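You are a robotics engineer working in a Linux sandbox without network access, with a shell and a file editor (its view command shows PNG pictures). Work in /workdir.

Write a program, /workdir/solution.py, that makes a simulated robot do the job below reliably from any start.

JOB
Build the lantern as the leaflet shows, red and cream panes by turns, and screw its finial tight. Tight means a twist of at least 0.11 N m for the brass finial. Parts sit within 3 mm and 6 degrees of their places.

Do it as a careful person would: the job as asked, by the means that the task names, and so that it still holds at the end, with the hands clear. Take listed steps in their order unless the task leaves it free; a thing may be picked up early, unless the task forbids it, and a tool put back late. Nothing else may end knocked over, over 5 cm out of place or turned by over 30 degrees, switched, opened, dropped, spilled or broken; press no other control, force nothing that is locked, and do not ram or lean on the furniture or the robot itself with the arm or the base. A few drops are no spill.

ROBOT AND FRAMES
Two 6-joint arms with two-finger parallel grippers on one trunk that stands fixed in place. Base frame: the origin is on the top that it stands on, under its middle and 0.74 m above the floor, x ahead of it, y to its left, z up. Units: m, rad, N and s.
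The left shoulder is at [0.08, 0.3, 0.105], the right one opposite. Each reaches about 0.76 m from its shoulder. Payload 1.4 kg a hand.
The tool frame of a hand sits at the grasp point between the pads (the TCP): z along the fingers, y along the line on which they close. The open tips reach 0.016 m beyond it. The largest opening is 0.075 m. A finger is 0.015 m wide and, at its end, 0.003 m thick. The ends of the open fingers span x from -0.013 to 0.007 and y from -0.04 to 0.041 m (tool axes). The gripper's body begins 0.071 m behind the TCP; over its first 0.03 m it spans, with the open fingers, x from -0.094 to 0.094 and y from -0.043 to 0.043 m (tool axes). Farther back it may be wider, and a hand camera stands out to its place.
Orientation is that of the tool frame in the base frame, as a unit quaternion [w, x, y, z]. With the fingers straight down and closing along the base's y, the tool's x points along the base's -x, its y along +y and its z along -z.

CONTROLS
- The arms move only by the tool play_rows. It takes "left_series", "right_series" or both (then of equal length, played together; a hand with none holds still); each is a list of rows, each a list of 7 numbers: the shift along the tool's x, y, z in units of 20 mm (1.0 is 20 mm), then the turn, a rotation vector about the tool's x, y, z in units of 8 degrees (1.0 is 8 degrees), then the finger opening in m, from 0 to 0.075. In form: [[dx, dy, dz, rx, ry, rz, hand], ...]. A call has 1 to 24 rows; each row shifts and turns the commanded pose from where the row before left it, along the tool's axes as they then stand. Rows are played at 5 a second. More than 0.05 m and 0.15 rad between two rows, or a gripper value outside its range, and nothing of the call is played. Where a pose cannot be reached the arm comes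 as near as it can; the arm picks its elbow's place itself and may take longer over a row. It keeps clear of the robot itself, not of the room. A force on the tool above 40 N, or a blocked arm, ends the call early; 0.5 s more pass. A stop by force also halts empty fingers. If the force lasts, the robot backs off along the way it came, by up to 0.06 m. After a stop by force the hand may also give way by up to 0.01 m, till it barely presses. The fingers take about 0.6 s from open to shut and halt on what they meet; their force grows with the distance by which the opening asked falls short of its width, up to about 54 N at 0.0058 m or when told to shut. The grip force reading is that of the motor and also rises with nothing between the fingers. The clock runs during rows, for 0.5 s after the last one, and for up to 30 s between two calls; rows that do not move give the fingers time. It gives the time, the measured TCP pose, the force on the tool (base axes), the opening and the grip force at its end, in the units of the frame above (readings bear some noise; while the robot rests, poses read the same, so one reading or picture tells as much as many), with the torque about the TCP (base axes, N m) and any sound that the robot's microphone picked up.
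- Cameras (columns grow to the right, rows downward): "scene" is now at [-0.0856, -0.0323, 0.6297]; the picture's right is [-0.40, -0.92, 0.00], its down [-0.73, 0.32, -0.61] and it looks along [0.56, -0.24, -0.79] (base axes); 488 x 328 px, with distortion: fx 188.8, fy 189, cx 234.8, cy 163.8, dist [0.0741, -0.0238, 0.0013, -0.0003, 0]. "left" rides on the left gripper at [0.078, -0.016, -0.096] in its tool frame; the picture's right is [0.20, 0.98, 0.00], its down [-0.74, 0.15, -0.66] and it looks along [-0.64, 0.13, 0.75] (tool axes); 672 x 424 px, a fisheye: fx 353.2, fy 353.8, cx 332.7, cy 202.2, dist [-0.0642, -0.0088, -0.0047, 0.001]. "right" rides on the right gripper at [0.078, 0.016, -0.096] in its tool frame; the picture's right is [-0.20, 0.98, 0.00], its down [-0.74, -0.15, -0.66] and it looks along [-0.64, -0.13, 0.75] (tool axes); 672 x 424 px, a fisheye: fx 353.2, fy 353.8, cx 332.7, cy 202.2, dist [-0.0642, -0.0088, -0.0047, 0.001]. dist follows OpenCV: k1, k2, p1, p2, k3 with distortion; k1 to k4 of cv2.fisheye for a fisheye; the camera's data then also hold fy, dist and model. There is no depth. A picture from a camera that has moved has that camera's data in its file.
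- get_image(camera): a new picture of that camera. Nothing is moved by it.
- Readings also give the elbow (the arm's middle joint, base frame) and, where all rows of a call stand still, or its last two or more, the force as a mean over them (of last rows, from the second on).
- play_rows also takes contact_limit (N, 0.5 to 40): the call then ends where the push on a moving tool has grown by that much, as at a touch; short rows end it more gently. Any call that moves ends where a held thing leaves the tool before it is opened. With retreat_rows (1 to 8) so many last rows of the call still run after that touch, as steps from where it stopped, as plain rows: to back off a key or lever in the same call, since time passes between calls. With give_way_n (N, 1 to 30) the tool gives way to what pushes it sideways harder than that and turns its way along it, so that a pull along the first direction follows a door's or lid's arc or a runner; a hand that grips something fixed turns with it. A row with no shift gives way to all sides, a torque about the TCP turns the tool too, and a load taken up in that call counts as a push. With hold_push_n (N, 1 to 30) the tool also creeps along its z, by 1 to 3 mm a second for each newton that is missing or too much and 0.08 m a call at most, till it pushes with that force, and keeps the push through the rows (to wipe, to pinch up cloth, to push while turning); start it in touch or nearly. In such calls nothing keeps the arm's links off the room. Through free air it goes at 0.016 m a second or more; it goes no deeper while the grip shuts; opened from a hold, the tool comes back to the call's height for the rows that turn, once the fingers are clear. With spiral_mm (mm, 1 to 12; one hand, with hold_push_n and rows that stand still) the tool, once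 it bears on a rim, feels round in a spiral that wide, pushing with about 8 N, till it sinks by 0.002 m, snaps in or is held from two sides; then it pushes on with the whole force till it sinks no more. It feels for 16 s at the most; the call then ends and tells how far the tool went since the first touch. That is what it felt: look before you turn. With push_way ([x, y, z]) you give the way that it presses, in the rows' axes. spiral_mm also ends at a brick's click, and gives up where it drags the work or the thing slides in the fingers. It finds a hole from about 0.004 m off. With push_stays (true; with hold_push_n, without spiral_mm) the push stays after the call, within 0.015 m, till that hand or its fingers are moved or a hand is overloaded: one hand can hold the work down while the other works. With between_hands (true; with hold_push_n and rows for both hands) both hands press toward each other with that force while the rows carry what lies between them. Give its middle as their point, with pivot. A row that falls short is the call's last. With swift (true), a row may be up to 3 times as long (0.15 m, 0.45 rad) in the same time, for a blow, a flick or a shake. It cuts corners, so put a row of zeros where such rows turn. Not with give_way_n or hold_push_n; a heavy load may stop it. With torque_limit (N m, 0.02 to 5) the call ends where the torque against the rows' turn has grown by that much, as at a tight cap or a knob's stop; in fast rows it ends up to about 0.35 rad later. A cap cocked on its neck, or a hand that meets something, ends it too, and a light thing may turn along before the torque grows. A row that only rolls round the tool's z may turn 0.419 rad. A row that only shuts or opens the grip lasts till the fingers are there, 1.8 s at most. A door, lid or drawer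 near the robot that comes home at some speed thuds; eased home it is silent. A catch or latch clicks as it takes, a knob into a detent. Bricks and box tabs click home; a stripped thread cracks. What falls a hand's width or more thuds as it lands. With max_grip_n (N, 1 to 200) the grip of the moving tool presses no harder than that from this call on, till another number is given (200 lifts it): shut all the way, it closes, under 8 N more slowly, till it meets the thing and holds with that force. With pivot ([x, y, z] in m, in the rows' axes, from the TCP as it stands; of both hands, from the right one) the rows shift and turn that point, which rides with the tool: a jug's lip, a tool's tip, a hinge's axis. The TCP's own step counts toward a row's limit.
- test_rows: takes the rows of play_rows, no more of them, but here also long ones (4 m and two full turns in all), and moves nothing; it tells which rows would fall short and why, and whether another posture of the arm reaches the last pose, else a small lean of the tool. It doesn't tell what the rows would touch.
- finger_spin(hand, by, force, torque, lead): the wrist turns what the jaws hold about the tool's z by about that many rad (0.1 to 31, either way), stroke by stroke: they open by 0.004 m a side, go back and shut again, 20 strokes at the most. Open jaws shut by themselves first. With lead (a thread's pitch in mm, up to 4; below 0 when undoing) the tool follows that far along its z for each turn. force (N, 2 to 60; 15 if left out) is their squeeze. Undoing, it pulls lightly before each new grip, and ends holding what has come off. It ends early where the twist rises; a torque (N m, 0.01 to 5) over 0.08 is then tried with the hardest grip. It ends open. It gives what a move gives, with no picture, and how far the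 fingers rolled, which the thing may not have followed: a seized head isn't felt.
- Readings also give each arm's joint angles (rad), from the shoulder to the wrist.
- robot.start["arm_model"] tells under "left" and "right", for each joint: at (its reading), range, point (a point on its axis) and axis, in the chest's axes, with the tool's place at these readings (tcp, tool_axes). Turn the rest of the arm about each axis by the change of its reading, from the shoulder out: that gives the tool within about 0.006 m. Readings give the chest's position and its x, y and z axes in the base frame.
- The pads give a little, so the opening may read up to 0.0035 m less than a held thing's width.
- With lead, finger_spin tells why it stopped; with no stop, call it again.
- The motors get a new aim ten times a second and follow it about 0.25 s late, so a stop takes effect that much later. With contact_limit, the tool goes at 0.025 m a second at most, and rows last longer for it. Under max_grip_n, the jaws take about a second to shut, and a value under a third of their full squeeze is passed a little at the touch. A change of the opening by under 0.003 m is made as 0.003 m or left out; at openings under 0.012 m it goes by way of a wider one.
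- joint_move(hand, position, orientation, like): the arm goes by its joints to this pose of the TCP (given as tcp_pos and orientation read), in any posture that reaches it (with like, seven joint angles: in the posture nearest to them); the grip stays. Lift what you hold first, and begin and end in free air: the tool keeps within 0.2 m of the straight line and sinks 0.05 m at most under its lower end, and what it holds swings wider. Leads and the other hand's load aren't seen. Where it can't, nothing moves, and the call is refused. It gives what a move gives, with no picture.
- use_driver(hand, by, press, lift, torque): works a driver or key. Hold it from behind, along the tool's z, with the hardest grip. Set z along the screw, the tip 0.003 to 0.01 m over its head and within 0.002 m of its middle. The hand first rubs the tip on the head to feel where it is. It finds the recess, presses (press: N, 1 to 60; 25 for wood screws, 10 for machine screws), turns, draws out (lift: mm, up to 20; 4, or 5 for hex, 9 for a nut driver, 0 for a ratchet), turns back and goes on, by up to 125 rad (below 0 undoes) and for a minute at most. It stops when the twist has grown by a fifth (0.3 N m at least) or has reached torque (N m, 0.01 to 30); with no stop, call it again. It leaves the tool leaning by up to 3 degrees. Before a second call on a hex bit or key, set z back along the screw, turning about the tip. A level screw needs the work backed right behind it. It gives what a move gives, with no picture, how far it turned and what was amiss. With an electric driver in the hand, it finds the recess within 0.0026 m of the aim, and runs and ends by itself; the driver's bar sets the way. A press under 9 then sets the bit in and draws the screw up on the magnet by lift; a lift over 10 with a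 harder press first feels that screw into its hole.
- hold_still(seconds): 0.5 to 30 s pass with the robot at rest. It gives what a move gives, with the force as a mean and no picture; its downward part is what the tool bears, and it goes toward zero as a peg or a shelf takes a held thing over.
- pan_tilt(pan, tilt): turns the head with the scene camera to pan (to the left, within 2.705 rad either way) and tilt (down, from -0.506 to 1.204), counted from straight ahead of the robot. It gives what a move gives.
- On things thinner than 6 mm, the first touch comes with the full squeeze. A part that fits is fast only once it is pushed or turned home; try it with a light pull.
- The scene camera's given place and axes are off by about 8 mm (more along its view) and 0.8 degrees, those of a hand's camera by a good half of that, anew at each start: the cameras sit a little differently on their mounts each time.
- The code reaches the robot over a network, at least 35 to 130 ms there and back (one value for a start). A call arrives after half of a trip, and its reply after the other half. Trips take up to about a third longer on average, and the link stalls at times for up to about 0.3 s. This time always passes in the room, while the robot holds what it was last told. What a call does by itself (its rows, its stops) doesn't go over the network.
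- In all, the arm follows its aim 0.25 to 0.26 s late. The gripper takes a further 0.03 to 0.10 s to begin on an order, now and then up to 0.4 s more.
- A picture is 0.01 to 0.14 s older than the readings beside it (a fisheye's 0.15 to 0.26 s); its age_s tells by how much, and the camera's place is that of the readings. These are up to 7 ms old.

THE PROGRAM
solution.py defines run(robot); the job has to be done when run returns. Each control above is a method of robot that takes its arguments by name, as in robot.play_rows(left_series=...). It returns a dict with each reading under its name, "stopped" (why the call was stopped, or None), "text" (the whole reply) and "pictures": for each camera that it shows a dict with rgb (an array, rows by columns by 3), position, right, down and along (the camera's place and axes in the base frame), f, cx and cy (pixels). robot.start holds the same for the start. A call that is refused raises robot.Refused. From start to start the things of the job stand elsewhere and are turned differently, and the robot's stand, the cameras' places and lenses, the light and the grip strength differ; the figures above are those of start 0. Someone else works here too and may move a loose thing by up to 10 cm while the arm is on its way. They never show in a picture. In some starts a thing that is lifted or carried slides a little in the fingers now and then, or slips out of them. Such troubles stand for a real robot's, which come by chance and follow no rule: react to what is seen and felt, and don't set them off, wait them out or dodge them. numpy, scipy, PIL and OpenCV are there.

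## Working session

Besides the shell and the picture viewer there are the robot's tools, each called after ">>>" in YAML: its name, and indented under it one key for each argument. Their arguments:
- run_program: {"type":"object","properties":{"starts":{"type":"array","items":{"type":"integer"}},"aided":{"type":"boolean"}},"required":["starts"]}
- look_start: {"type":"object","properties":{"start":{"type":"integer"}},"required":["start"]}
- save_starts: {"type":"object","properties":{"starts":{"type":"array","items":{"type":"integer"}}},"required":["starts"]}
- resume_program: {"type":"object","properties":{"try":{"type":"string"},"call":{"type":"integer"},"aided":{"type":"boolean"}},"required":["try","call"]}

Start 0 reads:
time_s: 0.0
left_tcp_pos: [0.3967, 0.2937, 0.1129]
left_orientation: [-0.006, -0.004, 1.0, -0.007]
left_contact_force: [0.4, -0.4, 0.7]
left_torque: [0.01, 0.02, 0.02]
left_gripper_width: 0.0749
left_grip_force: 0.1
left_joint angles: [0.01, 0.436, 0.0, 1.34, 1.377, 1.557, 0.019]
left_elbow: [0.192, 0.299, 0.3441]
right_tcp_pos: [0.1866, -0.6301, 0.1281]
right_orientation: [0.003, 0.01, 1.0, -0.019]
right_contact_force: [0.6, -1.1, -0.1]
right_torque: [-0.02, 0.0, 0.0]
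right_gripper_width: 0.0749
right_grip_force: 0.0
right_joint angles: [-1.089, 0.356, 0.0, 1.391, 1.358, 1.583, -1.07]
right_elbow: [0.1119, -0.3991, 0.353]
chest position: [0.0001, 0.0002, 0.105]
chest axes: [[1.0, 0.0, 0.0], [0.0, 1.0, 0.0], [0.0, 0.0, 1.0]]
head pan, tilt: [-0.41, 0.915]
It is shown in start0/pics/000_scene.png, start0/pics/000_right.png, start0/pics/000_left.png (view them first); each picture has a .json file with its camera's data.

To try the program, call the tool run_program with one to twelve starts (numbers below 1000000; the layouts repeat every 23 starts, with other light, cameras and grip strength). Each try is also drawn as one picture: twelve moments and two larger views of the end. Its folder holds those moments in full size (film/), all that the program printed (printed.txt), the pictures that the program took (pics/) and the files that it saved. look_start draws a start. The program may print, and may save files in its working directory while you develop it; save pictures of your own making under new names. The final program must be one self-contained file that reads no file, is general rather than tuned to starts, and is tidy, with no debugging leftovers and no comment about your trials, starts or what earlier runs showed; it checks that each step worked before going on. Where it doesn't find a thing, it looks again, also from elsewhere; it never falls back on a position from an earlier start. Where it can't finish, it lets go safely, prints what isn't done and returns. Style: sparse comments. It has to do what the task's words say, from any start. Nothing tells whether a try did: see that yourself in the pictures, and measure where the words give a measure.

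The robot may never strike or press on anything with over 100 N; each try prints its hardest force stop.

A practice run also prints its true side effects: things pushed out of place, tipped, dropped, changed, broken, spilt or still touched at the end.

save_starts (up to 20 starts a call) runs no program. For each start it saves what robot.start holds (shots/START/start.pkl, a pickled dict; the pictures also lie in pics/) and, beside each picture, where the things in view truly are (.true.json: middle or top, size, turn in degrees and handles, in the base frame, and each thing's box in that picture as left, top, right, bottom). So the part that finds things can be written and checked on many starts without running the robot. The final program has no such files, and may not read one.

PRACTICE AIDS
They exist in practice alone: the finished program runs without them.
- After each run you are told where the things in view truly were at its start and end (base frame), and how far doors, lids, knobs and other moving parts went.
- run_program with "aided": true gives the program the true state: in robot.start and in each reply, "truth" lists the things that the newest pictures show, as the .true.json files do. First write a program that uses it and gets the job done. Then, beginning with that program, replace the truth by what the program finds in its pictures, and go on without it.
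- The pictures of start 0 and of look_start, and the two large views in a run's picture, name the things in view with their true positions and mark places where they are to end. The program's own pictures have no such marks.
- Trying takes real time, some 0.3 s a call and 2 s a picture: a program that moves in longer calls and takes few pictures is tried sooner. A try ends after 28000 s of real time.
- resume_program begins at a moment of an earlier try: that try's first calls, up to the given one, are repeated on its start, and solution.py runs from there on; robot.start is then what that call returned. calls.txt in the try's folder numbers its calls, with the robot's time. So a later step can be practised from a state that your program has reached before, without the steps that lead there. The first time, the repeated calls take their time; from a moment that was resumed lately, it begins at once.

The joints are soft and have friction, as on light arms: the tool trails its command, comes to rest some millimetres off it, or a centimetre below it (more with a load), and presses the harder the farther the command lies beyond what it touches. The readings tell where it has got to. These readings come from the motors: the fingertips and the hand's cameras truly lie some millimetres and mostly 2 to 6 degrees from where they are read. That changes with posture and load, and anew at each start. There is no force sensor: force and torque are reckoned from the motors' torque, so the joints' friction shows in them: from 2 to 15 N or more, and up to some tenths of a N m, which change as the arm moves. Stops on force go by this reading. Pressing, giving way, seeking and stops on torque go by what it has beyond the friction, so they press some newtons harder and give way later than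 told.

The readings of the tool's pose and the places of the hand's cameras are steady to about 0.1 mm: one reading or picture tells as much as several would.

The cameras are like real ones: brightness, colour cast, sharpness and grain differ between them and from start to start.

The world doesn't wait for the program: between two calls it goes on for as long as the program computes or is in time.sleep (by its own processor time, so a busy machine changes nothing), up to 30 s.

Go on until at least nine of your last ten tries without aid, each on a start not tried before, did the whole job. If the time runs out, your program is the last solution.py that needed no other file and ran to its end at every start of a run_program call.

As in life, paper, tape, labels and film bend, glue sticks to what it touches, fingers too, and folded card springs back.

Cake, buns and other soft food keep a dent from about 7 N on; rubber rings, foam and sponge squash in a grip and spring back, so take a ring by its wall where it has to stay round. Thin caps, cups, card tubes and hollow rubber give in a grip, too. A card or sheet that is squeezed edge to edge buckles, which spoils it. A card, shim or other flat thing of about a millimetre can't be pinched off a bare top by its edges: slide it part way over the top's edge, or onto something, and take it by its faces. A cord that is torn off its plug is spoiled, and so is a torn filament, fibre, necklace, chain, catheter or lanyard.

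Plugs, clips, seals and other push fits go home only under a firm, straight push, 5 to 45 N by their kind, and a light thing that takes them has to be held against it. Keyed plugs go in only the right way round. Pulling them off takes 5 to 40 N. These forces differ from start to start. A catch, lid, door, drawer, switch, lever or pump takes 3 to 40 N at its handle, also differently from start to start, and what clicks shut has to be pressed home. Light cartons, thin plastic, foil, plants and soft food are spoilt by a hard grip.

```bash
cd /workdir; ls -laR . | head -50; for f in start0/pics/*.json; do echo $f; cat $f; echo; done; nproc; free -g; python3 -c "import cv2, scipy, numpy; print(cv2.__version__, scipy.__version__, numpy.__version__)"; python3 --version
```

```text
.:
total 16
drwxr-xr-x  4 agent agent 4096 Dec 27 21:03 .
drwxr-xr-x 22 root  root  4096 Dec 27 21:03 ..
drwxr-xr-x  2 agent agent 4096 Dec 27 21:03 pics
drwxr-xr-x  3 agent agent 4096 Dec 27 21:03 start0

./pics:
total 8
drwxr-xr-x 2 agent agent 4096 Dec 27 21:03 .
drwxr-xr-x 4 agent agent 4096 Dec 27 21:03 ..

./start0:
total 12
drwxr-xr-x 3 agent agent 4096 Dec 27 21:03 .
drwxr-xr-x 4 agent agent 4096 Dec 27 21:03 ..
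drwxr-xr-x 2 agent agent 4096 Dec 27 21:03 pics

./start0/pics:
total 984
drwxr-xr-x 2 agent agent   4096 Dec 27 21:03 .
drwxr-xr-x 3 agent agent   4096 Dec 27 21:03 ..
-rw-r--r-- 1 agent agent    275 Jan  1  1970 000_left.json
-rw-r--r-- 1 agent agent 377538 Jan  1  1970 000_left.png
-rw-r--r-- 1 agent agent    277 Jan  1  1970 000_right.json
-rw-r--r-- 1 agent agent 385649 Jan  1  1970 000_right.png
-rw-r--r-- 1 agent agent    280 Jan  1  1970 000_scene.json
-rw-r--r-- 1 agent agent 214539 Jan  1  1970 000_scene.png
start0/pics/000_left.json
{"position": [0.3199, 0.2778, 0.2104], "right": [-0.2131, 0.9769, -0.0097], "down": [0.7457, 0.169, 0.6444], "along": [0.6312, 0.1302, -0.7646], "f": 353.2, "cx": 332.7, "cy": 202.2, "fy": 353.8, "dist": [-0.0642, -0.0088, -0.0047, 0.001], "model": "fisheye", "age_s": 0.196}
start0/pics/000_right.json
{"position": [0.1087, -0.6084, 0.2234], "right": [0.2222, 0.9743, -0.0352], "down": [0.7319, -0.1428, 0.6662], "along": [0.6441, -0.1738, -0.745], "f": 353.2, "cx": 332.7, "cy": 202.2, "fy": 353.8, "dist": [-0.0642, -0.0088, -0.0047, 0.001], "model": "fisheye", "age_s": 0.184}
start0/pics/000_scene.json
{"position": [-0.0856, -0.0323, 0.6297], "right": [-0.3981, -0.9173, 0.0], "down": [-0.7264, 0.3153, -0.6107], "along": [0.5602, -0.2431, -0.7919], "f": 188.8, "cx": 234.8, "cy": 163.8, "fy": 189.0, "dist": [0.0741, -0.0238, 0.0013, -0.0003, 0], "model": "radial", "age_s": 0.042}
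2
               total        used        free      shared  buff/cache   available
Mem:               3           0           3           0           0           3
Swap:              0           0           0
4.12.0 1.16.1 2.3.5
Python 3.13.15
```

View /workdir/start0/pics/000_scene.png

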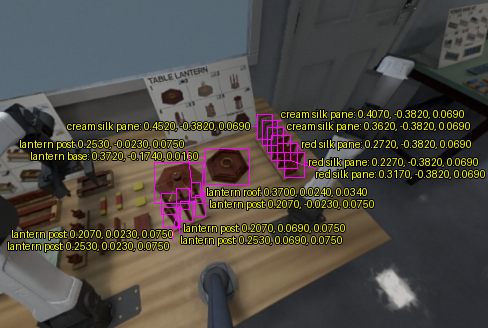

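View /workdir/start0/pics/000_right.png

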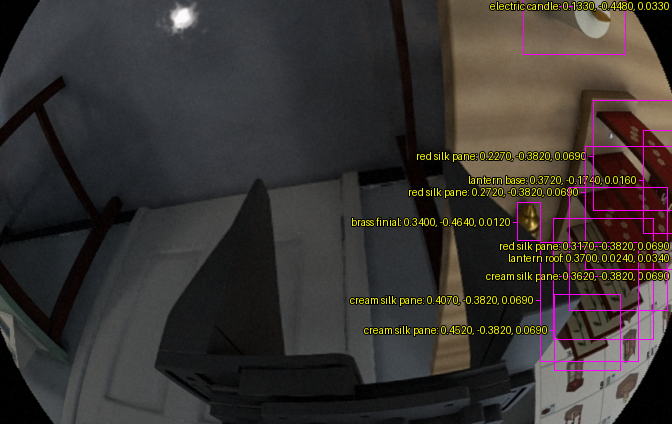

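View /workdir/start0/pics/000_left.png

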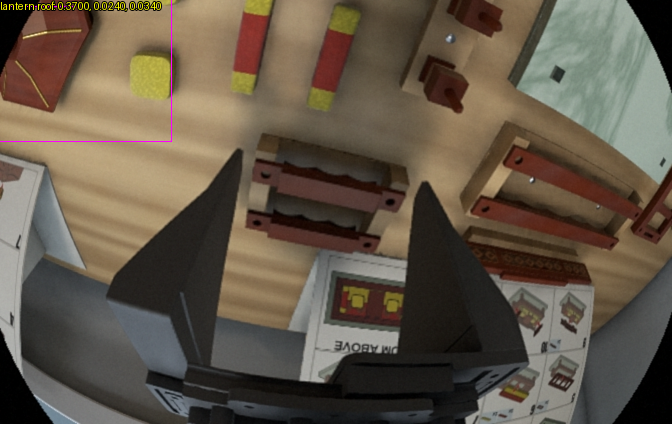

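>>> save_starts:
  starts: [0,1,2,3,4,5,6,7,8,9,10,11]

```text
shots/0: start.pkl, pics/000_scene.true.json, pics/000_right.true.json, pics/000_left.true.json
start 1: the simulator could not run this start; take another
shots/2: start.pkl, pics/000_scene.true.json, pics/000_right.true.json, pics/000_left.true.json
shots/3: start.pkl, pics/000_scene.true.json, pics/000_right.true.json, pics/000_left.true.json
start 4: the simulator could not run this start; take another
shots/5: start.pkl, pics/000_scene.true.json, pics/000_right.true.json, pics/000_left.true.json
start 6: the simulator could not run this start; take another
shots/7: start.pkl, pics/000_scene.true.json, pics/000_right.true.json, pics/000_left.true.json
shots/8: start.pkl, pics/000_scene.true.json, pics/000_right.true.json, pics/000_left.true.json
start 9: the simulator could not run this start; take another
start 10: the simulator could not run this start; take another
shots/11: start.pkl, pics/000_scene.true.json, pics/000_right.true.json, pics/000_left.true.json
```

>>> look_start:
  start: 1

```text
start 1: the simulator could not run this start; take another
```

```bash
cd /workdir; ls -R shots/0; for f in shots/0/pics/*.true.json; do echo $f; cat $f; echo; done; python3 -c "
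import pickle
d=pickle.load(open('shots/0/start.pkl','rb'))
for k,v in d.items():
    if k=='pictures':
        for c,p in v.items(): print(c,{a:(b if a!='rgb' else b.shape) for a,b in p.items()})
    else: print(k,':',v)
"
```

```text
shots/0:
pics
start.pkl

shots/0/pics:
000_left.json
000_left.png
000_left.true.json
000_right.json
000_right.png
000_right.true.json
000_scene.json
000_scene.png
000_scene.true.json
shots/0/pics/000_left.true.json
{"time_s": 0.0, "things": [{"name": "lantern base", "centre": [0.372, -0.174, 0.016], "size": [0.184, 0.159, 0.031], "yaw": 179.0, "tilt": 0, "foot_top_z": [0.0, 0.031]}, {"name": "electric candle", "centre": [0.133, -0.448, 0.033], "size": [0.038, 0.038, 0.066], "yaw": -54.0, "tilt": 0, "foot_top_z": [0.0, 0.066]}, {"name": "lantern post", "centre": [0.207, 0.069, 0.075], "size": [0.013, 0.013, 0.146], "yaw": -90.0, "tilt": 0, "foot_top_z": [0.002, 0.148]}, {"name": "red silk pane", "centre": [0.227, -0.382, 0.069], "size": [0.052, 0.005, 0.132], "yaw": -90.0, "tilt": 0, "foot_top_z": [0.003, 0.135]}, {"name": "lantern post", "centre": [0.207, 0.023, 0.075], "size": [0.013, 0.013, 0.146], "yaw": -90.0, "tilt": 0, "foot_top_z": [0.002, 0.148]}, {"name": "cream silk pane", "centre": [0.362, -0.382, 0.069], "size": [0.052, 0.005, 0.132], "yaw": -90.0, "tilt": 0, "foot_top_z": [0.003, 0.135]}, {"name": "lantern post", "centre": [0.207, -0.023, 0.075], "size": [0.013, 0.013, 0.146], "yaw": -90.0, "tilt": 0, "foot_top_z": [0.002, 0.148]}, {"name": "red silk pane", "centre": [0.272, -0.382, 0.069], "size": [0.052, 0.005, 0.132], "yaw": -90.0, "tilt": 0, "foot_top_z": [0.003, 0.135]}, {"name": "lantern post", "centre": [0.253, 0.069, 0.075], "size": [0.013, 0.013, 0.146], "yaw": -90.0, "tilt": 0, "foot_top_z": [0.002, 0.148]}, {"name":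 "cream silk pane", "centre": [0.407, -0.382, 0.069], "size": [0.052, 0.005, 0.132], "yaw": -90.0, "tilt": 0, "foot_top_z": [0.003, 0.135]}, {"name": "lantern post", "centre": [0.253, 0.023, 0.075], "size": [0.013, 0.013, 0.146], "yaw": -90.0, "tilt": 0, "foot_top_z": [0.002, 0.148]}, {"name": "red silk pane", "centre": [0.317, -0.382, 0.069], "size": [0.052, 0.005, 0.132], "yaw": -90.0, "tilt": 0, "foot_top_z": [0.003, 0.135]}, {"name": "lantern post", "centre": [0.253, -0.023, 0.075], "size": [0.013, 0.013, 0.146], "yaw": -90.0, "tilt": 0, "foot_top_z": [0.002, 0.148]}, {"name": "cream silk pane", "centre": [0.452, -0.382, 0.069], "size": [0.052, 0.005, 0.132], "yaw": -90.0, "tilt": 0, "foot_top_z": [0.003, 0.135]}, {"name": "lantern roof", "centre": [0.37, 0.024, 0.034], "size": [0.184, 0.159, 0.068], "yaw": -95.0, "tilt": 0, "foot_top_z": [0.0, 0.068], "box": [-22, -123, 171, 141]}, {"name": "brass finial", "centre": [0.34, -0.464, 0.012], "size": [0.026, 0.026, 0.041], "yaw": -85.0, "tilt": 90, "foot_top_z": [-0.005, 0.029]}]}
shots/0/pics/000_right.true.json
{"time_s": 0.0, "things": [{"name": "lantern base", "centre": [0.372, -0.174, 0.016], "size": [0.184, 0.159, 0.031], "yaw": 179.0, "tilt": 0, "foot_top_z": [0.0, 0.031], "box": [643, 130, 691, 233]}, {"name": "electric candle", "centre": [0.133, -0.448, 0.033], "size": [0.038, 0.038, 0.066], "yaw": -54.0, "tilt": 0, "foot_top_z": [0.0, 0.066], "box": [523, -44, 625, 54]}, {"name": "lantern post", "centre": [0.207, 0.069, 0.075], "size": [0.013, 0.013, 0.146], "yaw": -90.0, "tilt": 0, "foot_top_z": [0.002, 0.148]}, {"name": "red silk pane", "centre": [0.227, -0.382, 0.069], "size": [0.052, 0.005, 0.132], "yaw": -90.0, "tilt": 0, "foot_top_z": [0.003, 0.135], "box": [593, 100, 692, 210]}, {"name": "lantern post",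 "centre": [0.207, 0.023, 0.075], "size": [0.013, 0.013, 0.146], "yaw": -90.0, "tilt": 0, "foot_top_z": [0.002, 0.148]}, {"name": "cream silk pane", "centre": [0.362, -0.382, 0.069], "size": [0.052, 0.005, 0.132], "yaw": -90.0, "tilt": 0, "foot_top_z": [0.003, 0.135], "box": [553, 218, 653, 339]}, {"name": "lantern post", "centre": [0.207, -0.023, 0.075], "size": [0.013, 0.013, 0.146], "yaw": -90.0, "tilt": 0, "foot_top_z": [0.002, 0.148]}, {"name": "red silk pane", "centre": [0.272, -0.382, 0.069], "size": [0.052, 0.005, 0.132], "yaw": -90.0, "tilt": 0, "foot_top_z": [0.003, 0.135], "box": [585, 146, 682, 269]}, {"name": "lantern post", "centre": [0.253, 0.069, 0.075], "size": [0.013, 0.013, 0.146], "yaw": -90.0, "tilt": 0, "foot_top_z": [0.002, 0.148]}, {"name": "cream silk pane", "centre": [0.407, -0.382, 0.069], "size": [0.052, 0.005, 0.132], "yaw": -90.0, "tilt": 0, "foot_top_z": [0.003, 0.135], "box": [540, 242, 638, 361]}, {"name": "lantern post", "centre": [0.253, 0.023, 0.075], "size": [0.013, 0.013, 0.146], "yaw": -90.0, "tilt": 0, "foot_top_z": [0.002, 0.148]}, {"name": "red silk pane", "centre": [0.317, -0.382, 0.069], "size": [0.052, 0.005, 0.132], "yaw": -90.0, "tilt": 0, "foot_top_z": [0.003, 0.135], "box": [569, 187, 667, 310]}, {"name": "lantern post", "centre": [0.253, -0.023, 0.075], "size": [0.013, 0.013, 0.146], "yaw": -90.0, "tilt": 0, "foot_top_z": [0.002, 0.148]}, {"name": "cream silk pane", "centre": [0.452, -0.382, 0.069], "size": [0.052, 0.005, 0.132], "yaw": -90.0, "tilt": 0, "foot_top_z": [0.003, 0.135], "box": [554, 294, 620, 370]}, {"name": "lantern roof", "centre": [0.37, 0.024, 0.034], "size": [0.184, 0.159, 0.068], "yaw": -95.0, "tilt": 0, "foot_top_z": [0.0, 0.068], "box": [686, 201, 692, 224]}, {"name": "brass finial", "centre": [0.34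, -0.464, 0.012], "size": [0.026, 0.026, 0.041], "yaw": -85.0, "tilt": 90, "foot_top_z": [-0.005, 0.029], "box": [517, 202, 540, 240]}]}
shots/0/pics/000_scene.true.json
{"time_s": 0.0, "things": [{"name": "lantern base", "centre": [0.372, -0.174, 0.016], "size": [0.184, 0.159, 0.031], "yaw": 179.0, "tilt": 0, "foot_top_z": [0.0, 0.031], "box": [205, 148, 249, 184]}, {"name": "electric candle", "centre": [0.133, -0.448, 0.033], "size": [0.038, 0.038, 0.066], "yaw": -54.0, "tilt": 0, "foot_top_z": [0.0, 0.066]}, {"name": "lantern post", "centre": [0.207, 0.069, 0.075], "size": [0.013, 0.013, 0.146], "yaw": -90.0, "tilt": 0, "foot_top_z": [0.002, 0.148], "box": [163, 207, 179, 227]}, {"name": "red silk pane", "centre": [0.227, -0.382, 0.069], "size": [0.052, 0.005, 0.132], "yaw": -90.0, "tilt": 0, "foot_top_z": [0.003, 0.135], "box": [284, 152, 304, 177]}, {"name": "lantern post", "centre": [0.207, 0.023, 0.075], "size": [0.013, 0.013, 0.146], "yaw": -90.0, "tilt": 0, "foot_top_z": [0.002, 0.148], "box": [180, 201, 192, 221]}, {"name": "cream silk pane", "centre": [0.362, -0.382, 0.069], "size": [0.052, 0.005, 0.132], "yaw": -90.0, "tilt": 0, "foot_top_z": [0.003, 0.135], "box": [267, 127, 283, 152]}, {"name": "lantern post", "centre": [0.207, -0.023, 0.075], "size": [0.013, 0.013, 0.146], "yaw": -90.0, "tilt": 0, "foot_top_z": [0.002, 0.148], "box": [195, 195, 205, 216]}, {"name": "red silk pane", "centre": [0.272, -0.382, 0.069], "size": [0.052, 0.005, 0.132], "yaw": -90.0, "tilt": 0, "foot_top_z": [0.003, 0.135], "box": [277, 143, 297, 168]}, {"name": "lantern post", "centre": [0.253, 0.069, 0.075], "size": [0.013, 0.013, 0.146], "yaw": -90.0, "tilt": 0, "foot_top_z": [0.002, 0.148], "box": [161, 193, 176, 214]}, {"name": "cream silk pane", "centre": [0.407, -0.382, 0.069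], "size": [0.052, 0.005, 0.132], "yaw": -90.0, "tilt": 0, "foot_top_z": [0.003, 0.135], "box": [262, 120, 277, 145]}, {"name": "lantern post", "centre": [0.253, 0.023, 0.075], "size": [0.013, 0.013, 0.146], "yaw": -90.0, "tilt": 0, "foot_top_z": [0.002, 0.148], "box": [176, 188, 189, 209]}, {"name": "red silk pane", "centre": [0.317, -0.382, 0.069], "size": [0.052, 0.005, 0.132], "yaw": -90.0, "tilt": 0, "foot_top_z": [0.003, 0.135], "box": [271, 135, 290, 160]}, {"name": "lantern post", "centre": [0.253, -0.023, 0.075], "size": [0.013, 0.013, 0.146], "yaw": -90.0, "tilt": 0, "foot_top_z": [0.002, 0.148], "box": [191, 182, 200, 197]}, {"name": "cream silk pane", "centre": [0.452, -0.382, 0.069], "size": [0.052, 0.005, 0.132], "yaw": -90.0, "tilt": 0, "foot_top_z": [0.003, 0.135], "box": [257, 114, 272, 139]}, {"name": "lantern roof", "centre": [0.37, 0.024, 0.034], "size": [0.184, 0.159, 0.068], "yaw": -95.0, "tilt": 0, "foot_top_z": [0.0, 0.068], "box": [154, 162, 202, 203]}, {"name": "brass finial", "centre": [0.34, -0.464, 0.012], "size": [0.026, 0.026, 0.041], "yaw": -85.0, "tilt": 90, "foot_top_z": [-0.005, 0.029]}]}
stopped : None
text : time_s: 0.0
left_tcp_pos: [0.3967, 0.2937, 0.1129]
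left_orientation: [-0.006, -0.004, 1.0, -0.007]
left_contact_force: [0.4, -0.4, 0.7]
left_torque: [0.01, 0.02, 0.02]
left_gripper_width: 0.0749
left_grip_force: 0.1
left_joint angles: [0.01, 0.436, 0.0, 1.34, 1.377, 1.557, 0.019]
left_elbow: [0.192, 0.299, 0.3441]
right_tcp_pos: [0.1866, -0.6301, 0.1281]
right_orientation: [0.003, 0.01, 1.0, -0.019]
right_contact_force: [0.6, -1.1, -0.1]
right_torque: [-0.02, 0.0, 0.0]
right_gripper_width: 0.0749
right_grip_force: 0.0
right_joint angles: [-1.089, 0.356, 0.0, 1.391, 1.358, 1.583, -1.07]
right_elbow: [0.1119, -0.3991, 0.353]
chest position: [0.0001, 0.0002, 0.105]
chest axes: [[1.0, 0.0, 0.0], [0.0, 1.0, 0.0], [0.0, 0.0, 1.0]]
head pan, tilt: [-0.41, 0.915]
time_s : 0.0
left_tcp_pos : [0.3967, 0.2937, 0.1129]
left_orientation : [-0.006, -0.004, 1.0, -0.007]
left_contact_force : [0.4, -0.4, 0.7]
left_torque : [0.01, 0.02, 0.02]
left_gripper_width : 0.0749
left_grip_force : 0.1
left_joint angles : [0.01, 0.436, 0.0, 1.34, 1.377, 1.557, 0.019]
left_elbow : [0.192, 0.299, 0.3441]
right_tcp_pos : [0.1866, -0.6301, 0.1281]
right_orientation : [0.003, 0.01, 1.0, -0.019]
right_contact_force : [0.6, -1.1, -0.1]
right_torque : [-0.02, 0.0, 0.0]
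right_gripper_width : 0.0749
right_grip_force : 0.0
right_joint angles : [-1.089, 0.356, 0.0, 1.391, 1.358, 1.583, -1.07]
right_elbow : [0.1119, -0.3991, 0.353]
chest position : [0.0001, 0.0002, 0.105]
chest axes : [[1.0, 0.0, 0.0], [0.0, 1.0, 0.0], [0.0, 0.0, 1.0]]
head pan, tilt : [-0.41, 0.915]
scene {'position': array([-0.0856, -0.0323,  0.6297]), 'right': array([-0.3981, -0.9173,  0.    ]), 'down': array([-0.7264,  0.3153, -0.6107]), 'along': array([ 0.5602, -0.2431, -0.7919]), 'f': 188.8, 'cx': 234.8, 'cy': 163.8, 'fy': 189.0, 'dist': array([ 0.0741, -0.0238,  0.0013, -0.0003,  0.    ]), 'model': 'radial', 'age_s': 0.042, 'rgb': (328, 488, 3)}
right {'position': array([ 0.1087, -0.6084,  0.2234]), 'right': array([ 0.2222,  0.9743, -0.0352]), 'down': array([ 0.7319, -0.1428,  0.6662]), 'along': array([ 0.6441, -0.1738, -0.745 ]), 'f': 353.2, 'cx': 332.7, 'cy': 202.2, 'fy': 353.8, 'dist': array([-0.0642, -0.0088, -0.0047,  0.001 ]), 'model': 'fisheye', 'age_s': 0.184, 'rgb': (424, 672, 3)}
left {'position': array([0.3199, 0.2778, 0.2104]), 'right': array([-0.2131,  0.9769, -0.0097]), 'down': array([0.7457, 0.169 , 0.6444]), 'along': array([ 0.6312,  0.1302, -0.7646]), 'f': 353.2, 'cx': 332.7, 'cy': 202.2, 'fy': 353.8, 'dist': array([-0.0642, -0.0088, -0.0047,  0.001 ]), 'model': 'fisheye', 'age_s': 0.196, 'rgb': (424, 672, 3)}
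arm_model : {'left': {'at': [0.0096, 0.4372, 0.0, 1.34024, 1.37689, 1.55736, 0.0192], 'range': [[-2.58309, 3.01942], [-1.53589, 2.05949], [0.0, 0.0], [0.03491, 3.05433], [-1.53589, 1.53589], [0.03491, 3.10669], [-2.05949, 2.05949]], 'point': [[0.06, 0.3, -0.0409], [0.08, 0.2998, 0.0], [0.08, 0.2998, 0.0], [0.1918, 0.2987, 0.2392], [0.4438, 0.2963, 0.2477], [0.4824, 0.2959, 0.1732], [0.4424, 0.2958, 0.1384]], 'axis': [[0.0, 0.0, -1.0], [0.0096, 1.0, 0.0], [0.0, 0.0, 0.0], [0.0096, 1.0, 0.0], [0.0096, 1.0, 0.0], [0.9999, -0.0096, -0.0128], [0.0129, 0.0133, 0.9998]], 'slides': [False, False, False, False, False, False, False], 'tcp': [0.3968, 0.2937, 0.008], 'tool_axes': [[-0.9999, -0.0095, 0.013], [-0.0096, 0.9999, -0.0132], [-0.0129, -0.0133, -0.9998]]}, 'right': {'at': [-1.08961, 0.35535, 0.0, 1.3919, 1.35804, 1.58319, -1.06919], 'range': [[-2.58309, 3.01942], [-1.53589, 2.05949], [0.0, 0.0], [0.03491, 3.05433], [-1.53589, 1.53589], [0.03491, 3.10669], [-2.05949, 2.05949]], 'point': [[0.06, -0.3, -0.0409], [0.0693, -0.3177, 0.0], [0.0693, -0.3177, 0.0], [0.1118, -0.3992, 0.2475], [0.2283, -0.6223, 0.2636], [0.2478, -0.6597, 0.1911], [0.2297, -0.626, 0.1544]], 'axis': [[0.0, 0.0, 1.0], [0.8865, 0.4628, 0.0], [0.0, 0.0, 0.0], [0.8865, 0.4628, 0.0], [0.8865, 0.4628, 0.0], [-0.4625, 0.8859, -0.0363], [0.0059, -0.0379, -0.9993]], 'slides': [False, False, False, False, False, False, False], 'tcp': [0.1865, -0.6301, 0.0232], 'tool_axes': [[-0.9998, 0.0205, -0.0066], [0.0208, 0.9991, -0.0378], [0.0059, -0.0379, -0.9993]]}}
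```

>>> save_starts:
  starts: [12,13,14,15,16,17,18,19,20,21,22,24,27,29]

```text
start 12: the simulator could not run this start; take another
start 13: the simulator could not run this start; take another
shots/14: start.pkl, pics/000_scene.true.json, pics/000_right.true.json, pics/000_left.true.json
shots/15: start.pkl, pics/000_scene.true.json, pics/000_right.true.json, pics/000_left.true.json
shots/16: start.pkl, pics/000_scene.true.json, pics/000_right.true.json, pics/000_left.true.json
shots/17: start.pkl, pics/000_scene.true.json, pics/000_right.true.json, pics/000_left.true.json
start 18: the simulator could not run this start; take another
start 19: the simulator could not run this start; take another
start 20: the simulator could not run this start; take another
start 21: the simulator could not run this start; take another
start 22: the simulator could not run this start; take another
shots/24: start.pkl, pics/000_scene.true.json, pics/000_right.true.json, pics/000_left.true.json
shots/27: start.pkl, pics/000_scene.true.json, pics/000_right.true.json, pics/000_left.true.json
start 29: the simulator could not run this start; take another
```

```bash
cd /workdir; mkdir -p tools view; cat > tools/mont.py <<'E'
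import sys, cv2, numpy as np
def mont(files, out, cols=2, scale=1.0, label=True):
    ims=[]
    for f in files:
        im=cv2.imread(f) if isinstance(f,str) else f
        im=cv2.resize(im,None,fx=scale,fy=scale,interpolation=cv2.INTER_CUBIC if scale>1 else cv2.INTER_AREA)
        if label and isinstance(f,str): cv2.putText(im,f[-34:],(4,14),0,0.45,(0,255,255),1)
        ims.append(im)
    h=max(i.shape[0] for i in ims); w=max(i.shape[1] for i in ims)
    rows=(len(ims)+cols-1)//cols
    M=np.zeros((rows*h,cols*w,3),np.uint8)
    for k,i in enumerate(ims):
        M[k//cols*h:k//cols*h+i.shape[0],k%cols*w:k%cols*w+i.shape[1]]=i
    cv2.imwrite(out,M)
if __name__=='__main__':
    mont(sys.argv[4:],sys.argv[1],int(sys.argv[2]),float(sys.argv[3]))
E
python3 tools/mont.py view/a.png 3 1 shots/{0,2,3,5,7,8,11,14,15,16,17,24}/pics/000_scene.png
python3 tools/mont.py view/b.png 1 3 shots/0/pics/000_scene.png
python3 - <<'E'
import json,glob,pickle
for s in [0,2,3,5,7,8,11,14,15,16,17,24,27]:
    t=json.load(open(f'shots/{s}/pics/000_scene.true.json'))['things']
    d=pickle.load(open(f'shots/{s}/start.pkl','rb'))
    print('---',s,d['left_tcp_pos'],d['right_tcp_pos'],d['head pan, tilt'],d['chest position'])
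    for n in ['lantern base','lantern roof','electric candle','brass finial','lantern post','red silk pane','cream silk pane']:
        print(n,[ (x['centre'],x['yaw'],x['tilt']) for x in t if x['name']==n], [x['size'] for x in t if x['name']==n][:1])
    print(set(x['name'] for x in t))
E
```

```text
--- 0 [0.3967, 0.2937, 0.1129] [0.1866, -0.6301, 0.1281] [-0.41, 0.915] [0.0001, 0.0002, 0.105]
lantern base [([0.372, -0.174, 0.016], 179.0, 0)] [[0.184, 0.159, 0.031]]
lantern roof [([0.37, 0.024, 0.034], -95.0, 0)] [[0.184, 0.159, 0.068]]
electric candle [([0.133, -0.448, 0.033], -54.0, 0)] [[0.038, 0.038, 0.066]]
brass finial [([0.34, -0.464, 0.012], -85.0, 90)] [[0.026, 0.026, 0.041]]
lantern post [([0.207, 0.069, 0.075], -90.0, 0), ([0.207, 0.023, 0.075], -90.0, 0), ([0.207, -0.023, 0.075], -90.0, 0), ([0.253, 0.069, 0.075], -90.0, 0), ([0.253, 0.023, 0.075], -90.0, 0), ([0.253, -0.023, 0.075], -90.0, 0)] [[0.013, 0.013, 0.146]]
red silk pane [([0.227, -0.382, 0.069], -90.0, 0), ([0.272, -0.382, 0.069], -90.0, 0), ([0.317, -0.382, 0.069], -90.0, 0)] [[0.052, 0.005, 0.132]]
cream silk pane [([0.362, -0.382, 0.069], -90.0, 0), ([0.407, -0.382, 0.069], -90.0, 0), ([0.452, -0.382, 0.069], -90.0, 0)] [[0.052, 0.005, 0.132]]
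{'lantern roof', 'red silk pane', 'lantern base', 'lantern post', 'cream silk pane', 'brass finial', 'electric candle'}
--- 2 [0.3983, 0.2933, 0.1238] [0.3972, -0.2934, 0.1242] [-0.087, 0.902] [0.0001, 0.0002, 0.105]
lantern base [([0.409, -0.203, 0.016], 83.0, 0)] [[0.184, 0.159, 0.031]]
lantern roof [([0.399, 0.027, 0.034], -99.0, 0)] [[0.184, 0.159, 0.068]]
electric candle [([0.261, -0.203, 0.033], -155.0, 0)] [[0.038, 0.038, 0.066]]
brass finial [([0.412, -0.493, 0.012], -87.0, 90)] [[0.026, 0.026, 0.041]]
lantern post [([0.207, 0.069, 0.075], -90.0, 0), ([0.207, 0.023, 0.075], -90.0, 0), ([0.207, -0.023, 0.075], -90.0, 0), ([0.253, 0.069, 0.075], -90.0, 0), ([0.253, 0.023, 0.075], -90.0, 0), ([0.253, -0.023, 0.075], -90.0, 0)] [[0.013, 0.013, 0.146]]
red silk pane [([0.227, -0.382, 0.069], -90.0, 0), ([0.272, -0.382, 0.069], -90.0, 0), ([0.317, -0.382, 0.069], -90.0, 0)] [[0.052, 0.005, 0.132]]
cream silk pane [([0.362, -0.382, 0.069], -90.0, 0), ([0.407, -0.382, 0.069], -90.0, 0), ([0.452, -0.382, 0.069], -90.0, 0)] [[0.052, 0.005, 0.132]]
{'lantern roof', 'red silk pane', 'lantern base', 'lantern post', 'cream silk pane', 'brass finial', 'electric candle'}
--- 3 [0.3974, 0.2944, 0.1127] [0.1861, -0.6238, 0.116] [-0.209, 0.965] [-0.0, -0.0001, 0.105]
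lantern base [([0.348, -0.185, 0.016], 87.0, 0)] [[0.184, 0.159, 0.031]]
lantern roof [([0.378, 0.026, 0.034], -91.0, 0)] [[0.184, 0.159, 0.068]]
electric candle [([0.206, -0.153, 0.033], 88.0, 0)] [[0.038, 0.038, 0.066]]
brass finial [([0.383, -0.504, 0.012], -41.0, 90)] [[0.026, 0.026, 0.041]]
lantern post [([0.207, 0.069, 0.075], -90.0, 0), ([0.207, 0.023, 0.075], -90.0, 0), ([0.207, -0.023, 0.075], -90.0, 0), ([0.253, 0.069, 0.075], -90.0, 0), ([0.253, 0.023, 0.075], -90.0, 0), ([0.253, -0.023, 0.075], -90.0, 0)] [[0.013, 0.013, 0.146]]
red silk pane [([0.227, -0.382, 0.069], -90.0, 0), ([0.272, -0.382, 0.069], -90.0, 0), ([0.317, -0.382, 0.069], -90.0, 0)] [[0.052, 0.005, 0.132]]
cream silk pane [([0.362, -0.382, 0.069], -90.0, 0), ([0.407, -0.382, 0.069], -90.0, 0), ([0.452, -0.382, 0.069], -90.0, 0)] [[0.052, 0.005, 0.132]]
{'lantern roof', 'red silk pane', 'lantern base', 'lantern post', 'cream silk pane', 'brass finial', 'electric candle'}
--- 5 [0.3977, 0.2934, 0.1139] [0.188, -0.6257, 0.1287] [-0.091, 1.052] [0.0001, -0.0, 0.105]
lantern base [([0.269, -0.208, 0.016], 74.0, 0)] [[0.184, 0.159, 0.031]]
lantern roof [([0.406, 0.029, 0.034], -86.0, 0)] [[0.184, 0.159, 0.068]]
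electric candle [([0.419, -0.281, 0.033], -138.0, 0)] [[0.038, 0.038, 0.066]]
brass finial [([0.396, -0.481, 0.012], -38.0, 90)] [[0.026, 0.026, 0.041]]
lantern post [([0.207, 0.069, 0.075], -90.0, 0), ([0.207, 0.023, 0.075], -90.0, 0), ([0.207, -0.023, 0.075], -90.0, 0), ([0.253, 0.069, 0.075], -90.0, 0), ([0.253, 0.023, 0.075], -90.0, 0), ([0.253, -0.023, 0.075], -90.0, 0)] [[0.013, 0.013, 0.146]]
red silk pane [([0.227, -0.382, 0.069], -90.0, 0), ([0.272, -0.382, 0.069], -90.0, 0), ([0.317, -0.382, 0.069], -90.0, 0)] [[0.052, 0.005, 0.132]]
cream silk pane [([0.362, -0.382, 0.069], -90.0, 0), ([0.407, -0.382, 0.069], -90.0, 0), ([0.452, -0.382, 0.069], -90.0, 0)] [[0.052, 0.005, 0.132]]
{'lantern roof', 'red silk pane', 'lantern base', 'lantern post', 'cream silk pane', 'brass finial', 'electric candle'}
--- 7 [0.3979, 0.2934, 0.1142] [0.1867, -0.6293, 0.1285] [-0.286, 0.981] [0.0, -0.0002, 0.1052]
lantern base [([0.36, -0.206, 0.016], 23.0, 0)] [[0.184, 0.159, 0.031]]
lantern roof [([0.365, 0.031, 0.034], -92.0, 0)] [[0.184, 0.159, 0.068]]
electric candle [([0.148, -0.435, 0.033], 3.0, 0)] [[0.038, 0.038, 0.066]]
brass finial [([0.277, -0.491, 0.012], -167.0, 90)] [[0.026, 0.026, 0.041]]
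lantern post [([0.207, 0.069, 0.075], -90.0, 0), ([0.207, 0.023, 0.075], -90.0, 0), ([0.207, -0.023, 0.075], -90.0, 0), ([0.253, 0.069, 0.075], -90.0, 0), ([0.253, 0.023, 0.075], -90.0, 0), ([0.253, -0.023, 0.075], -90.0, 0)] [[0.013, 0.013, 0.146]]
red silk pane [([0.227, -0.382, 0.069], -90.0, 0), ([0.272, -0.382, 0.069], -90.0, 0), ([0.317, -0.382, 0.069], -90.0, 0)] [[0.052, 0.005, 0.132]]
cream silk pane [([0.362, -0.382, 0.069], -90.0, 0), ([0.407, -0.382, 0.069], -90.0, 0), ([0.452, -0.382, 0.069], -90.0, 0)] [[0.052, 0.005, 0.132]]
{'lantern roof', 'red silk pane', 'lantern base', 'lantern post', 'cream silk pane', 'brass finial', 'electric candle'}
--- 8 [0.3978, 0.2932, 0.1144] [0.1883, -0.626, 0.1294] [-0.22, 1.03] [0.0002, -0.0, 0.1051]
lantern base [([0.386, -0.192, 0.016], 71.0, 0)] [[0.184, 0.159, 0.031]]
lantern roof [([0.414, 0.037, 0.034], 11.0, 0)] [[0.184, 0.159, 0.068]]
electric candle [([0.177, -0.303, 0.033], 80.0, 0)] [[0.038, 0.038, 0.066]]
brass finial [([0.237, -0.494, 0.012], -103.0, 90)] [[0.026, 0.026, 0.041]]
lantern post [([0.207, 0.069, 0.075], -90.0, 0), ([0.207, 0.023, 0.075], -90.0, 0), ([0.207, -0.023, 0.075], -90.0, 0), ([0.253, 0.069, 0.075], -90.0, 0), ([0.253, 0.023, 0.075], -90.0, 0), ([0.253, -0.023, 0.075], -90.0, 0)] [[0.013, 0.013, 0.146]]
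red silk pane [([0.227, -0.382, 0.069], -90.0, 0), ([0.272, -0.382, 0.069], -90.0, 0), ([0.317, -0.382, 0.069], -90.0, 0)] [[0.052, 0.005, 0.132]]
cream silk pane [([0.362, -0.382, 0.069], -90.0, 0), ([0.407, -0.382, 0.069], -90.0, 0), ([0.452, -0.382, 0.069], -90.0, 0)] [[0.052, 0.005, 0.132]]
{'lantern roof', 'red silk pane', 'lantern base', 'lantern post', 'cream silk pane', 'brass finial', 'electric candle'}
--- 11 [0.3987, 0.2939, 0.1139] [0.1889, -0.623, 0.1161] [-0.464, 0.85] [-0.0, -0.0001, 0.1052]
lantern base [([0.232, -0.317, 0.016], -105.0, 0)] [[0.184, 0.159, 0.031]]
lantern roof [([0.401, -0.091, 0.034], -87.0, 0)] [[0.184, 0.159, 0.068]]
electric candle [([0.437, -0.59, 0.033], -99.0, 0)] [[0.038, 0.038, 0.066]]
brass finial [([0.241, -0.577, 0.012], 46.0, 96)] [[0.026, 0.026, 0.041]]
lantern post [([0.207, -0.031, 0.075], -90.0, 0), ([0.207, -0.077, 0.075], -90.0, 0), ([0.207, -0.123, 0.075], -90.0, 0), ([0.253, -0.031, 0.075], -90.0, 0), ([0.253, -0.077, 0.075], -90.0, 0), ([0.253, -0.123, 0.075], -90.0, 0)] [[0.013, 0.013, 0.146]]
red silk pane [([0.227, -0.482, 0.069], -90.0, 0), ([0.272, -0.482, 0.069], -90.0, 0), ([0.317, -0.482, 0.069], -90.0, 0)] [[0.052, 0.005, 0.132]]
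cream silk pane [([0.362, -0.482, 0.069], -90.0, 0), ([0.411, -0.482, 0.069], -90.0, 3), ([0.452, -0.482, 0.069], -90.0, 0)] [[0.052, 0.005, 0.132]]
{'lantern roof', 'red silk pane', 'lantern base', 'lantern post', 'cream silk pane', 'brass finial', 'electric candle'}
--- 14 [0.3973, 0.2933, 0.1133] [0.1871, -0.6302, 0.1283] [-0.461, 0.958] [0.0, -0.0, 0.105]
lantern base [([0.279, -0.198, 0.016], 160.0, 0)] [[0.184, 0.159, 0.031]]
lantern roof [([0.394, 0.023, 0.034], -91.0, 0)] [[0.184, 0.159, 0.068]]
electric candle [([0.438, -0.482, 0.033], -75.0, 0)] [[0.038, 0.038, 0.066]]
brass finial [([0.276, -0.492, 0.012], -149.0, 90)] [[0.026, 0.026, 0.041]]
lantern post [([0.207, 0.069, 0.075], -90.0, 0), ([0.207, 0.023, 0.075], -90.0, 0), ([0.207, -0.023, 0.075], -90.0, 0), ([0.253, 0.069, 0.075], -90.0, 0), ([0.253, 0.023, 0.075], -90.0, 0), ([0.253, -0.023, 0.075], -90.0, 0)] [[0.013, 0.013, 0.146]]
red silk pane [([0.227, -0.382, 0.069], -90.0, 0), ([0.272, -0.382, 0.069], -90.0, 0), ([0.317, -0.382, 0.069], -90.0, 0)] [[0.052, 0.005, 0.132]]
cream silk pane [([0.362, -0.382, 0.069], -90.0, 0), ([0.411, -0.382, 0.069], -90.0, 3), ([0.452, -0.382, 0.069], -90.0, 0)] [[0.052, 0.005, 0.132]]
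{'lantern roof', 'red silk pane', 'lantern base', 'lantern post', 'cream silk pane', 'brass finial', 'electric candle'}
--- 15 [0.3982, 0.2937, 0.1136] [0.397, -0.2936, 0.1221] [-0.698, 0.923] [0.0, 0.0, 0.105]
lantern base [([0.258, -0.394, 0.016], -179.0, 0)] [[0.184, 0.159, 0.031]]
lantern roof [([0.354, -0.147, 0.034], 56.0, 0)] [[0.184, 0.159, 0.068]]
electric candle [([0.075, -0.446, 0.033], -174.0, 0)] [[0.038, 0.038, 0.066]]
brass finial [([0.382, -0.618, 0.012], -72.0, 90)] [[0.026, 0.026, 0.041]]
lantern post [([0.157, -0.081, 0.075], -90.0, 0), ([0.157, -0.127, 0.075], -90.0, 0), ([0.157, -0.173, 0.075], -90.0, 0), ([0.203, -0.081, 0.075], -90.0, 0), ([0.203, -0.127, 0.075], -90.0, 0), ([0.203, -0.173, 0.075], -90.0, 0)] [[0.013, 0.013, 0.146]]
red silk pane [([0.177, -0.532, 0.069], -90.0, 0), ([0.222, -0.532, 0.069], -90.0, 0), ([0.267, -0.532, 0.069], -90.0, 0)] [[0.052, 0.005, 0.132]]
cream silk pane [([0.312, -0.532, 0.069], -90.0, 0), ([0.357, -0.532, 0.069], -90.0, 0), ([0.402, -0.532, 0.069], -90.0, 0)] [[0.052, 0.005, 0.132]]
{'lantern roof', 'red silk pane', 'lantern base', 'lantern post', 'cream silk pane', 'brass finial', 'electric candle'}
--- 16 [0.399, 0.2939, 0.1118] [0.1641, -0.5419, 0.13] [-0.496, 1.009] [-0.0, -0.0001, 0.1049]
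lantern base [([0.395, -0.203, 0.016], -14.0, 0)] [[0.184, 0.159, 0.031]]
lantern roof [([0.392, 0.031, 0.034], -88.0, 0)] [[0.184, 0.159, 0.068]]
electric candle [([0.263, -0.476, 0.033], 34.0, 0)] [[0.038, 0.038, 0.066]]
brass finial [([0.41, -0.501, 0.012], -60.0, 90)] [[0.026, 0.026, 0.041]]
lantern post [([0.207, 0.069, 0.075], -90.0, 0), ([0.207, 0.023, 0.075], -90.0, 0), ([0.207, -0.023, 0.075], -90.0, 0), ([0.253, 0.069, 0.075], -90.0, 0), ([0.253, 0.023, 0.075], -90.0, 0), ([0.253, -0.023, 0.075], -90.0, 0)] [[0.013, 0.013, 0.146]]
red silk pane [([0.227, -0.382, 0.069], -90.0, 0), ([0.272, -0.382, 0.069], -90.0, 0), ([0.317, -0.382, 0.069], -90.0, 0)] [[0.052, 0.005, 0.132]]
cream silk pane [([0.362, -0.382, 0.069], -90.0, 0), ([0.408, -0.382, 0.069], -90.0, 0), ([0.452, -0.382, 0.069], -90.0, 0)] [[0.052, 0.005, 0.132]]
{'lantern roof', 'red silk pane', 'lantern base', 'lantern post', 'cream silk pane', 'brass finial', 'electric candle'}
--- 17 [0.3977, 0.2934, 0.1119] [0.1893, -0.6235, 0.1138] [-0.332, 1.049] [-0.0001, -0.0001, 0.1052]
lantern base [([0.249, -0.163, 0.016], 31.0, 0)] [[0.184, 0.159, 0.031]]
lantern roof [([0.398, 0.068, 0.034], -92.0, 0)] [[0.184, 0.159, 0.068]]
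electric candle [([0.462, -0.433, 0.033], 30.0, 0)] [[0.038, 0.038, 0.066]]
brass finial [([0.337, -0.423, 0.012], 57.0, 90)] [[0.026, 0.026, 0.041]]
lantern post [([0.207, 0.119, 0.075], -90.0, 0), ([0.207, 0.073, 0.075], -90.0, 0), ([0.207, 0.027, 0.075], -90.0, 0), ([0.253, 0.119, 0.075], -90.0, 0), ([0.253, 0.073, 0.075], -90.0, 0), ([0.253, 0.027, 0.075], -90.0, 0)] [[0.013, 0.013, 0.146]]
red silk pane [([0.227, -0.332, 0.069], -90.0, 0), ([0.276, -0.332, 0.069], -90.0, 3), ([0.32, -0.332, 0.069], -90.0, 2)] [[0.052, 0.005, 0.132]]
cream silk pane [([0.362, -0.332, 0.069], -90.0, 0), ([0.407, -0.332, 0.069], -90.0, 0), ([0.452, -0.332, 0.069], -90.0, 0)] [[0.052, 0.005, 0.132]]
{'lantern roof', 'red silk pane', 'lantern base', 'lantern post', 'cream silk pane', 'brass finial', 'electric candle'}
--- 24 [0.3967, 0.2941, 0.114] [0.187, -0.6304, 0.1288] [-0.264, 0.967] [0.0001, 0.0, 0.1049]
lantern base [([0.351, -0.182, 0.016], -92.0, 0)] [[0.184, 0.159, 0.031]]
lantern roof [([0.379, 0.028, 0.034], -86.0, 0)] [[0.184, 0.159, 0.068]]
electric candle [([0.135, -0.446, 0.033], 58.0, 0)] [[0.038, 0.038, 0.066]]
brass finial [([0.432, -0.474, 0.012], -171.0, 90)] [[0.026, 0.026, 0.041]]
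lantern post [([0.207, 0.069, 0.075], -90.0, 0), ([0.207, 0.023, 0.075], -90.0, 0), ([0.207, -0.023, 0.075], -90.0, 0), ([0.253, 0.069, 0.075], -90.0, 0), ([0.253, 0.023, 0.075], -90.0, 0), ([0.253, -0.023, 0.075], -90.0, 0)] [[0.013, 0.013, 0.146]]
red silk pane [([0.227, -0.382, 0.069], -90.0, 0), ([0.272, -0.382, 0.069], -90.0, 0), ([0.317, -0.382, 0.069], -90.0, 0)] [[0.052, 0.005, 0.132]]
cream silk pane [([0.362, -0.382, 0.069], -90.0, 0), ([0.407, -0.382, 0.069], -90.0, 0), ([0.452, -0.382, 0.069], -90.0, 0)] [[0.052, 0.005, 0.132]]
{'lantern roof', 'red silk pane', 'lantern base', 'lantern post', 'cream silk pane', 'brass finial', 'electric candle'}
--- 27 [0.397, 0.293, 0.1155] [0.1873, -0.6246, 0.1239] [-0.546, 0.805] [-0.0001, 0.0, 0.105]
lantern base [([0.397, -0.191, 0.016], -82.0, 0)] [[0.184, 0.159, 0.031]]
lantern roof [([0.409, 0.035, 0.034], -171.0, 0)] [[0.184, 0.159, 0.068]]
electric candle [([0.177, -0.232, 0.033], 150.0, 0)] [[0.038, 0.038, 0.066]]
brass finial [([0.366, -0.474, 0.012], -16.0, 90)] [[0.026, 0.026, 0.041]]
lantern post [([0.207, 0.069, 0.075], -90.0, 0), ([0.207, 0.023, 0.075], -90.0, 0), ([0.207, -0.023, 0.075], -90.0, 0), ([0.253, 0.069, 0.075], -90.0, 0), ([0.253, 0.023, 0.075], -90.0, 0), ([0.253, -0.023, 0.075], -90.0, 0)] [[0.013, 0.013, 0.146]]
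red silk pane [([0.227, -0.382, 0.069], -90.0, 0), ([0.272, -0.382, 0.069], -90.0, 0), ([0.317, -0.382, 0.069], -90.0, 0)] [[0.052, 0.005, 0.132]]
cream silk pane [([0.362, -0.382, 0.069], -90.0, 0), ([0.407, -0.382, 0.069], -90.0, 0), ([0.452, -0.382, 0.069], -90.0, 0)] [[0.052, 0.005, 0.132]]
{'lantern roof', 'red silk pane', 'lantern base', 'lantern post', 'cream silk pane', 'brass finial', 'electric candle'}
```

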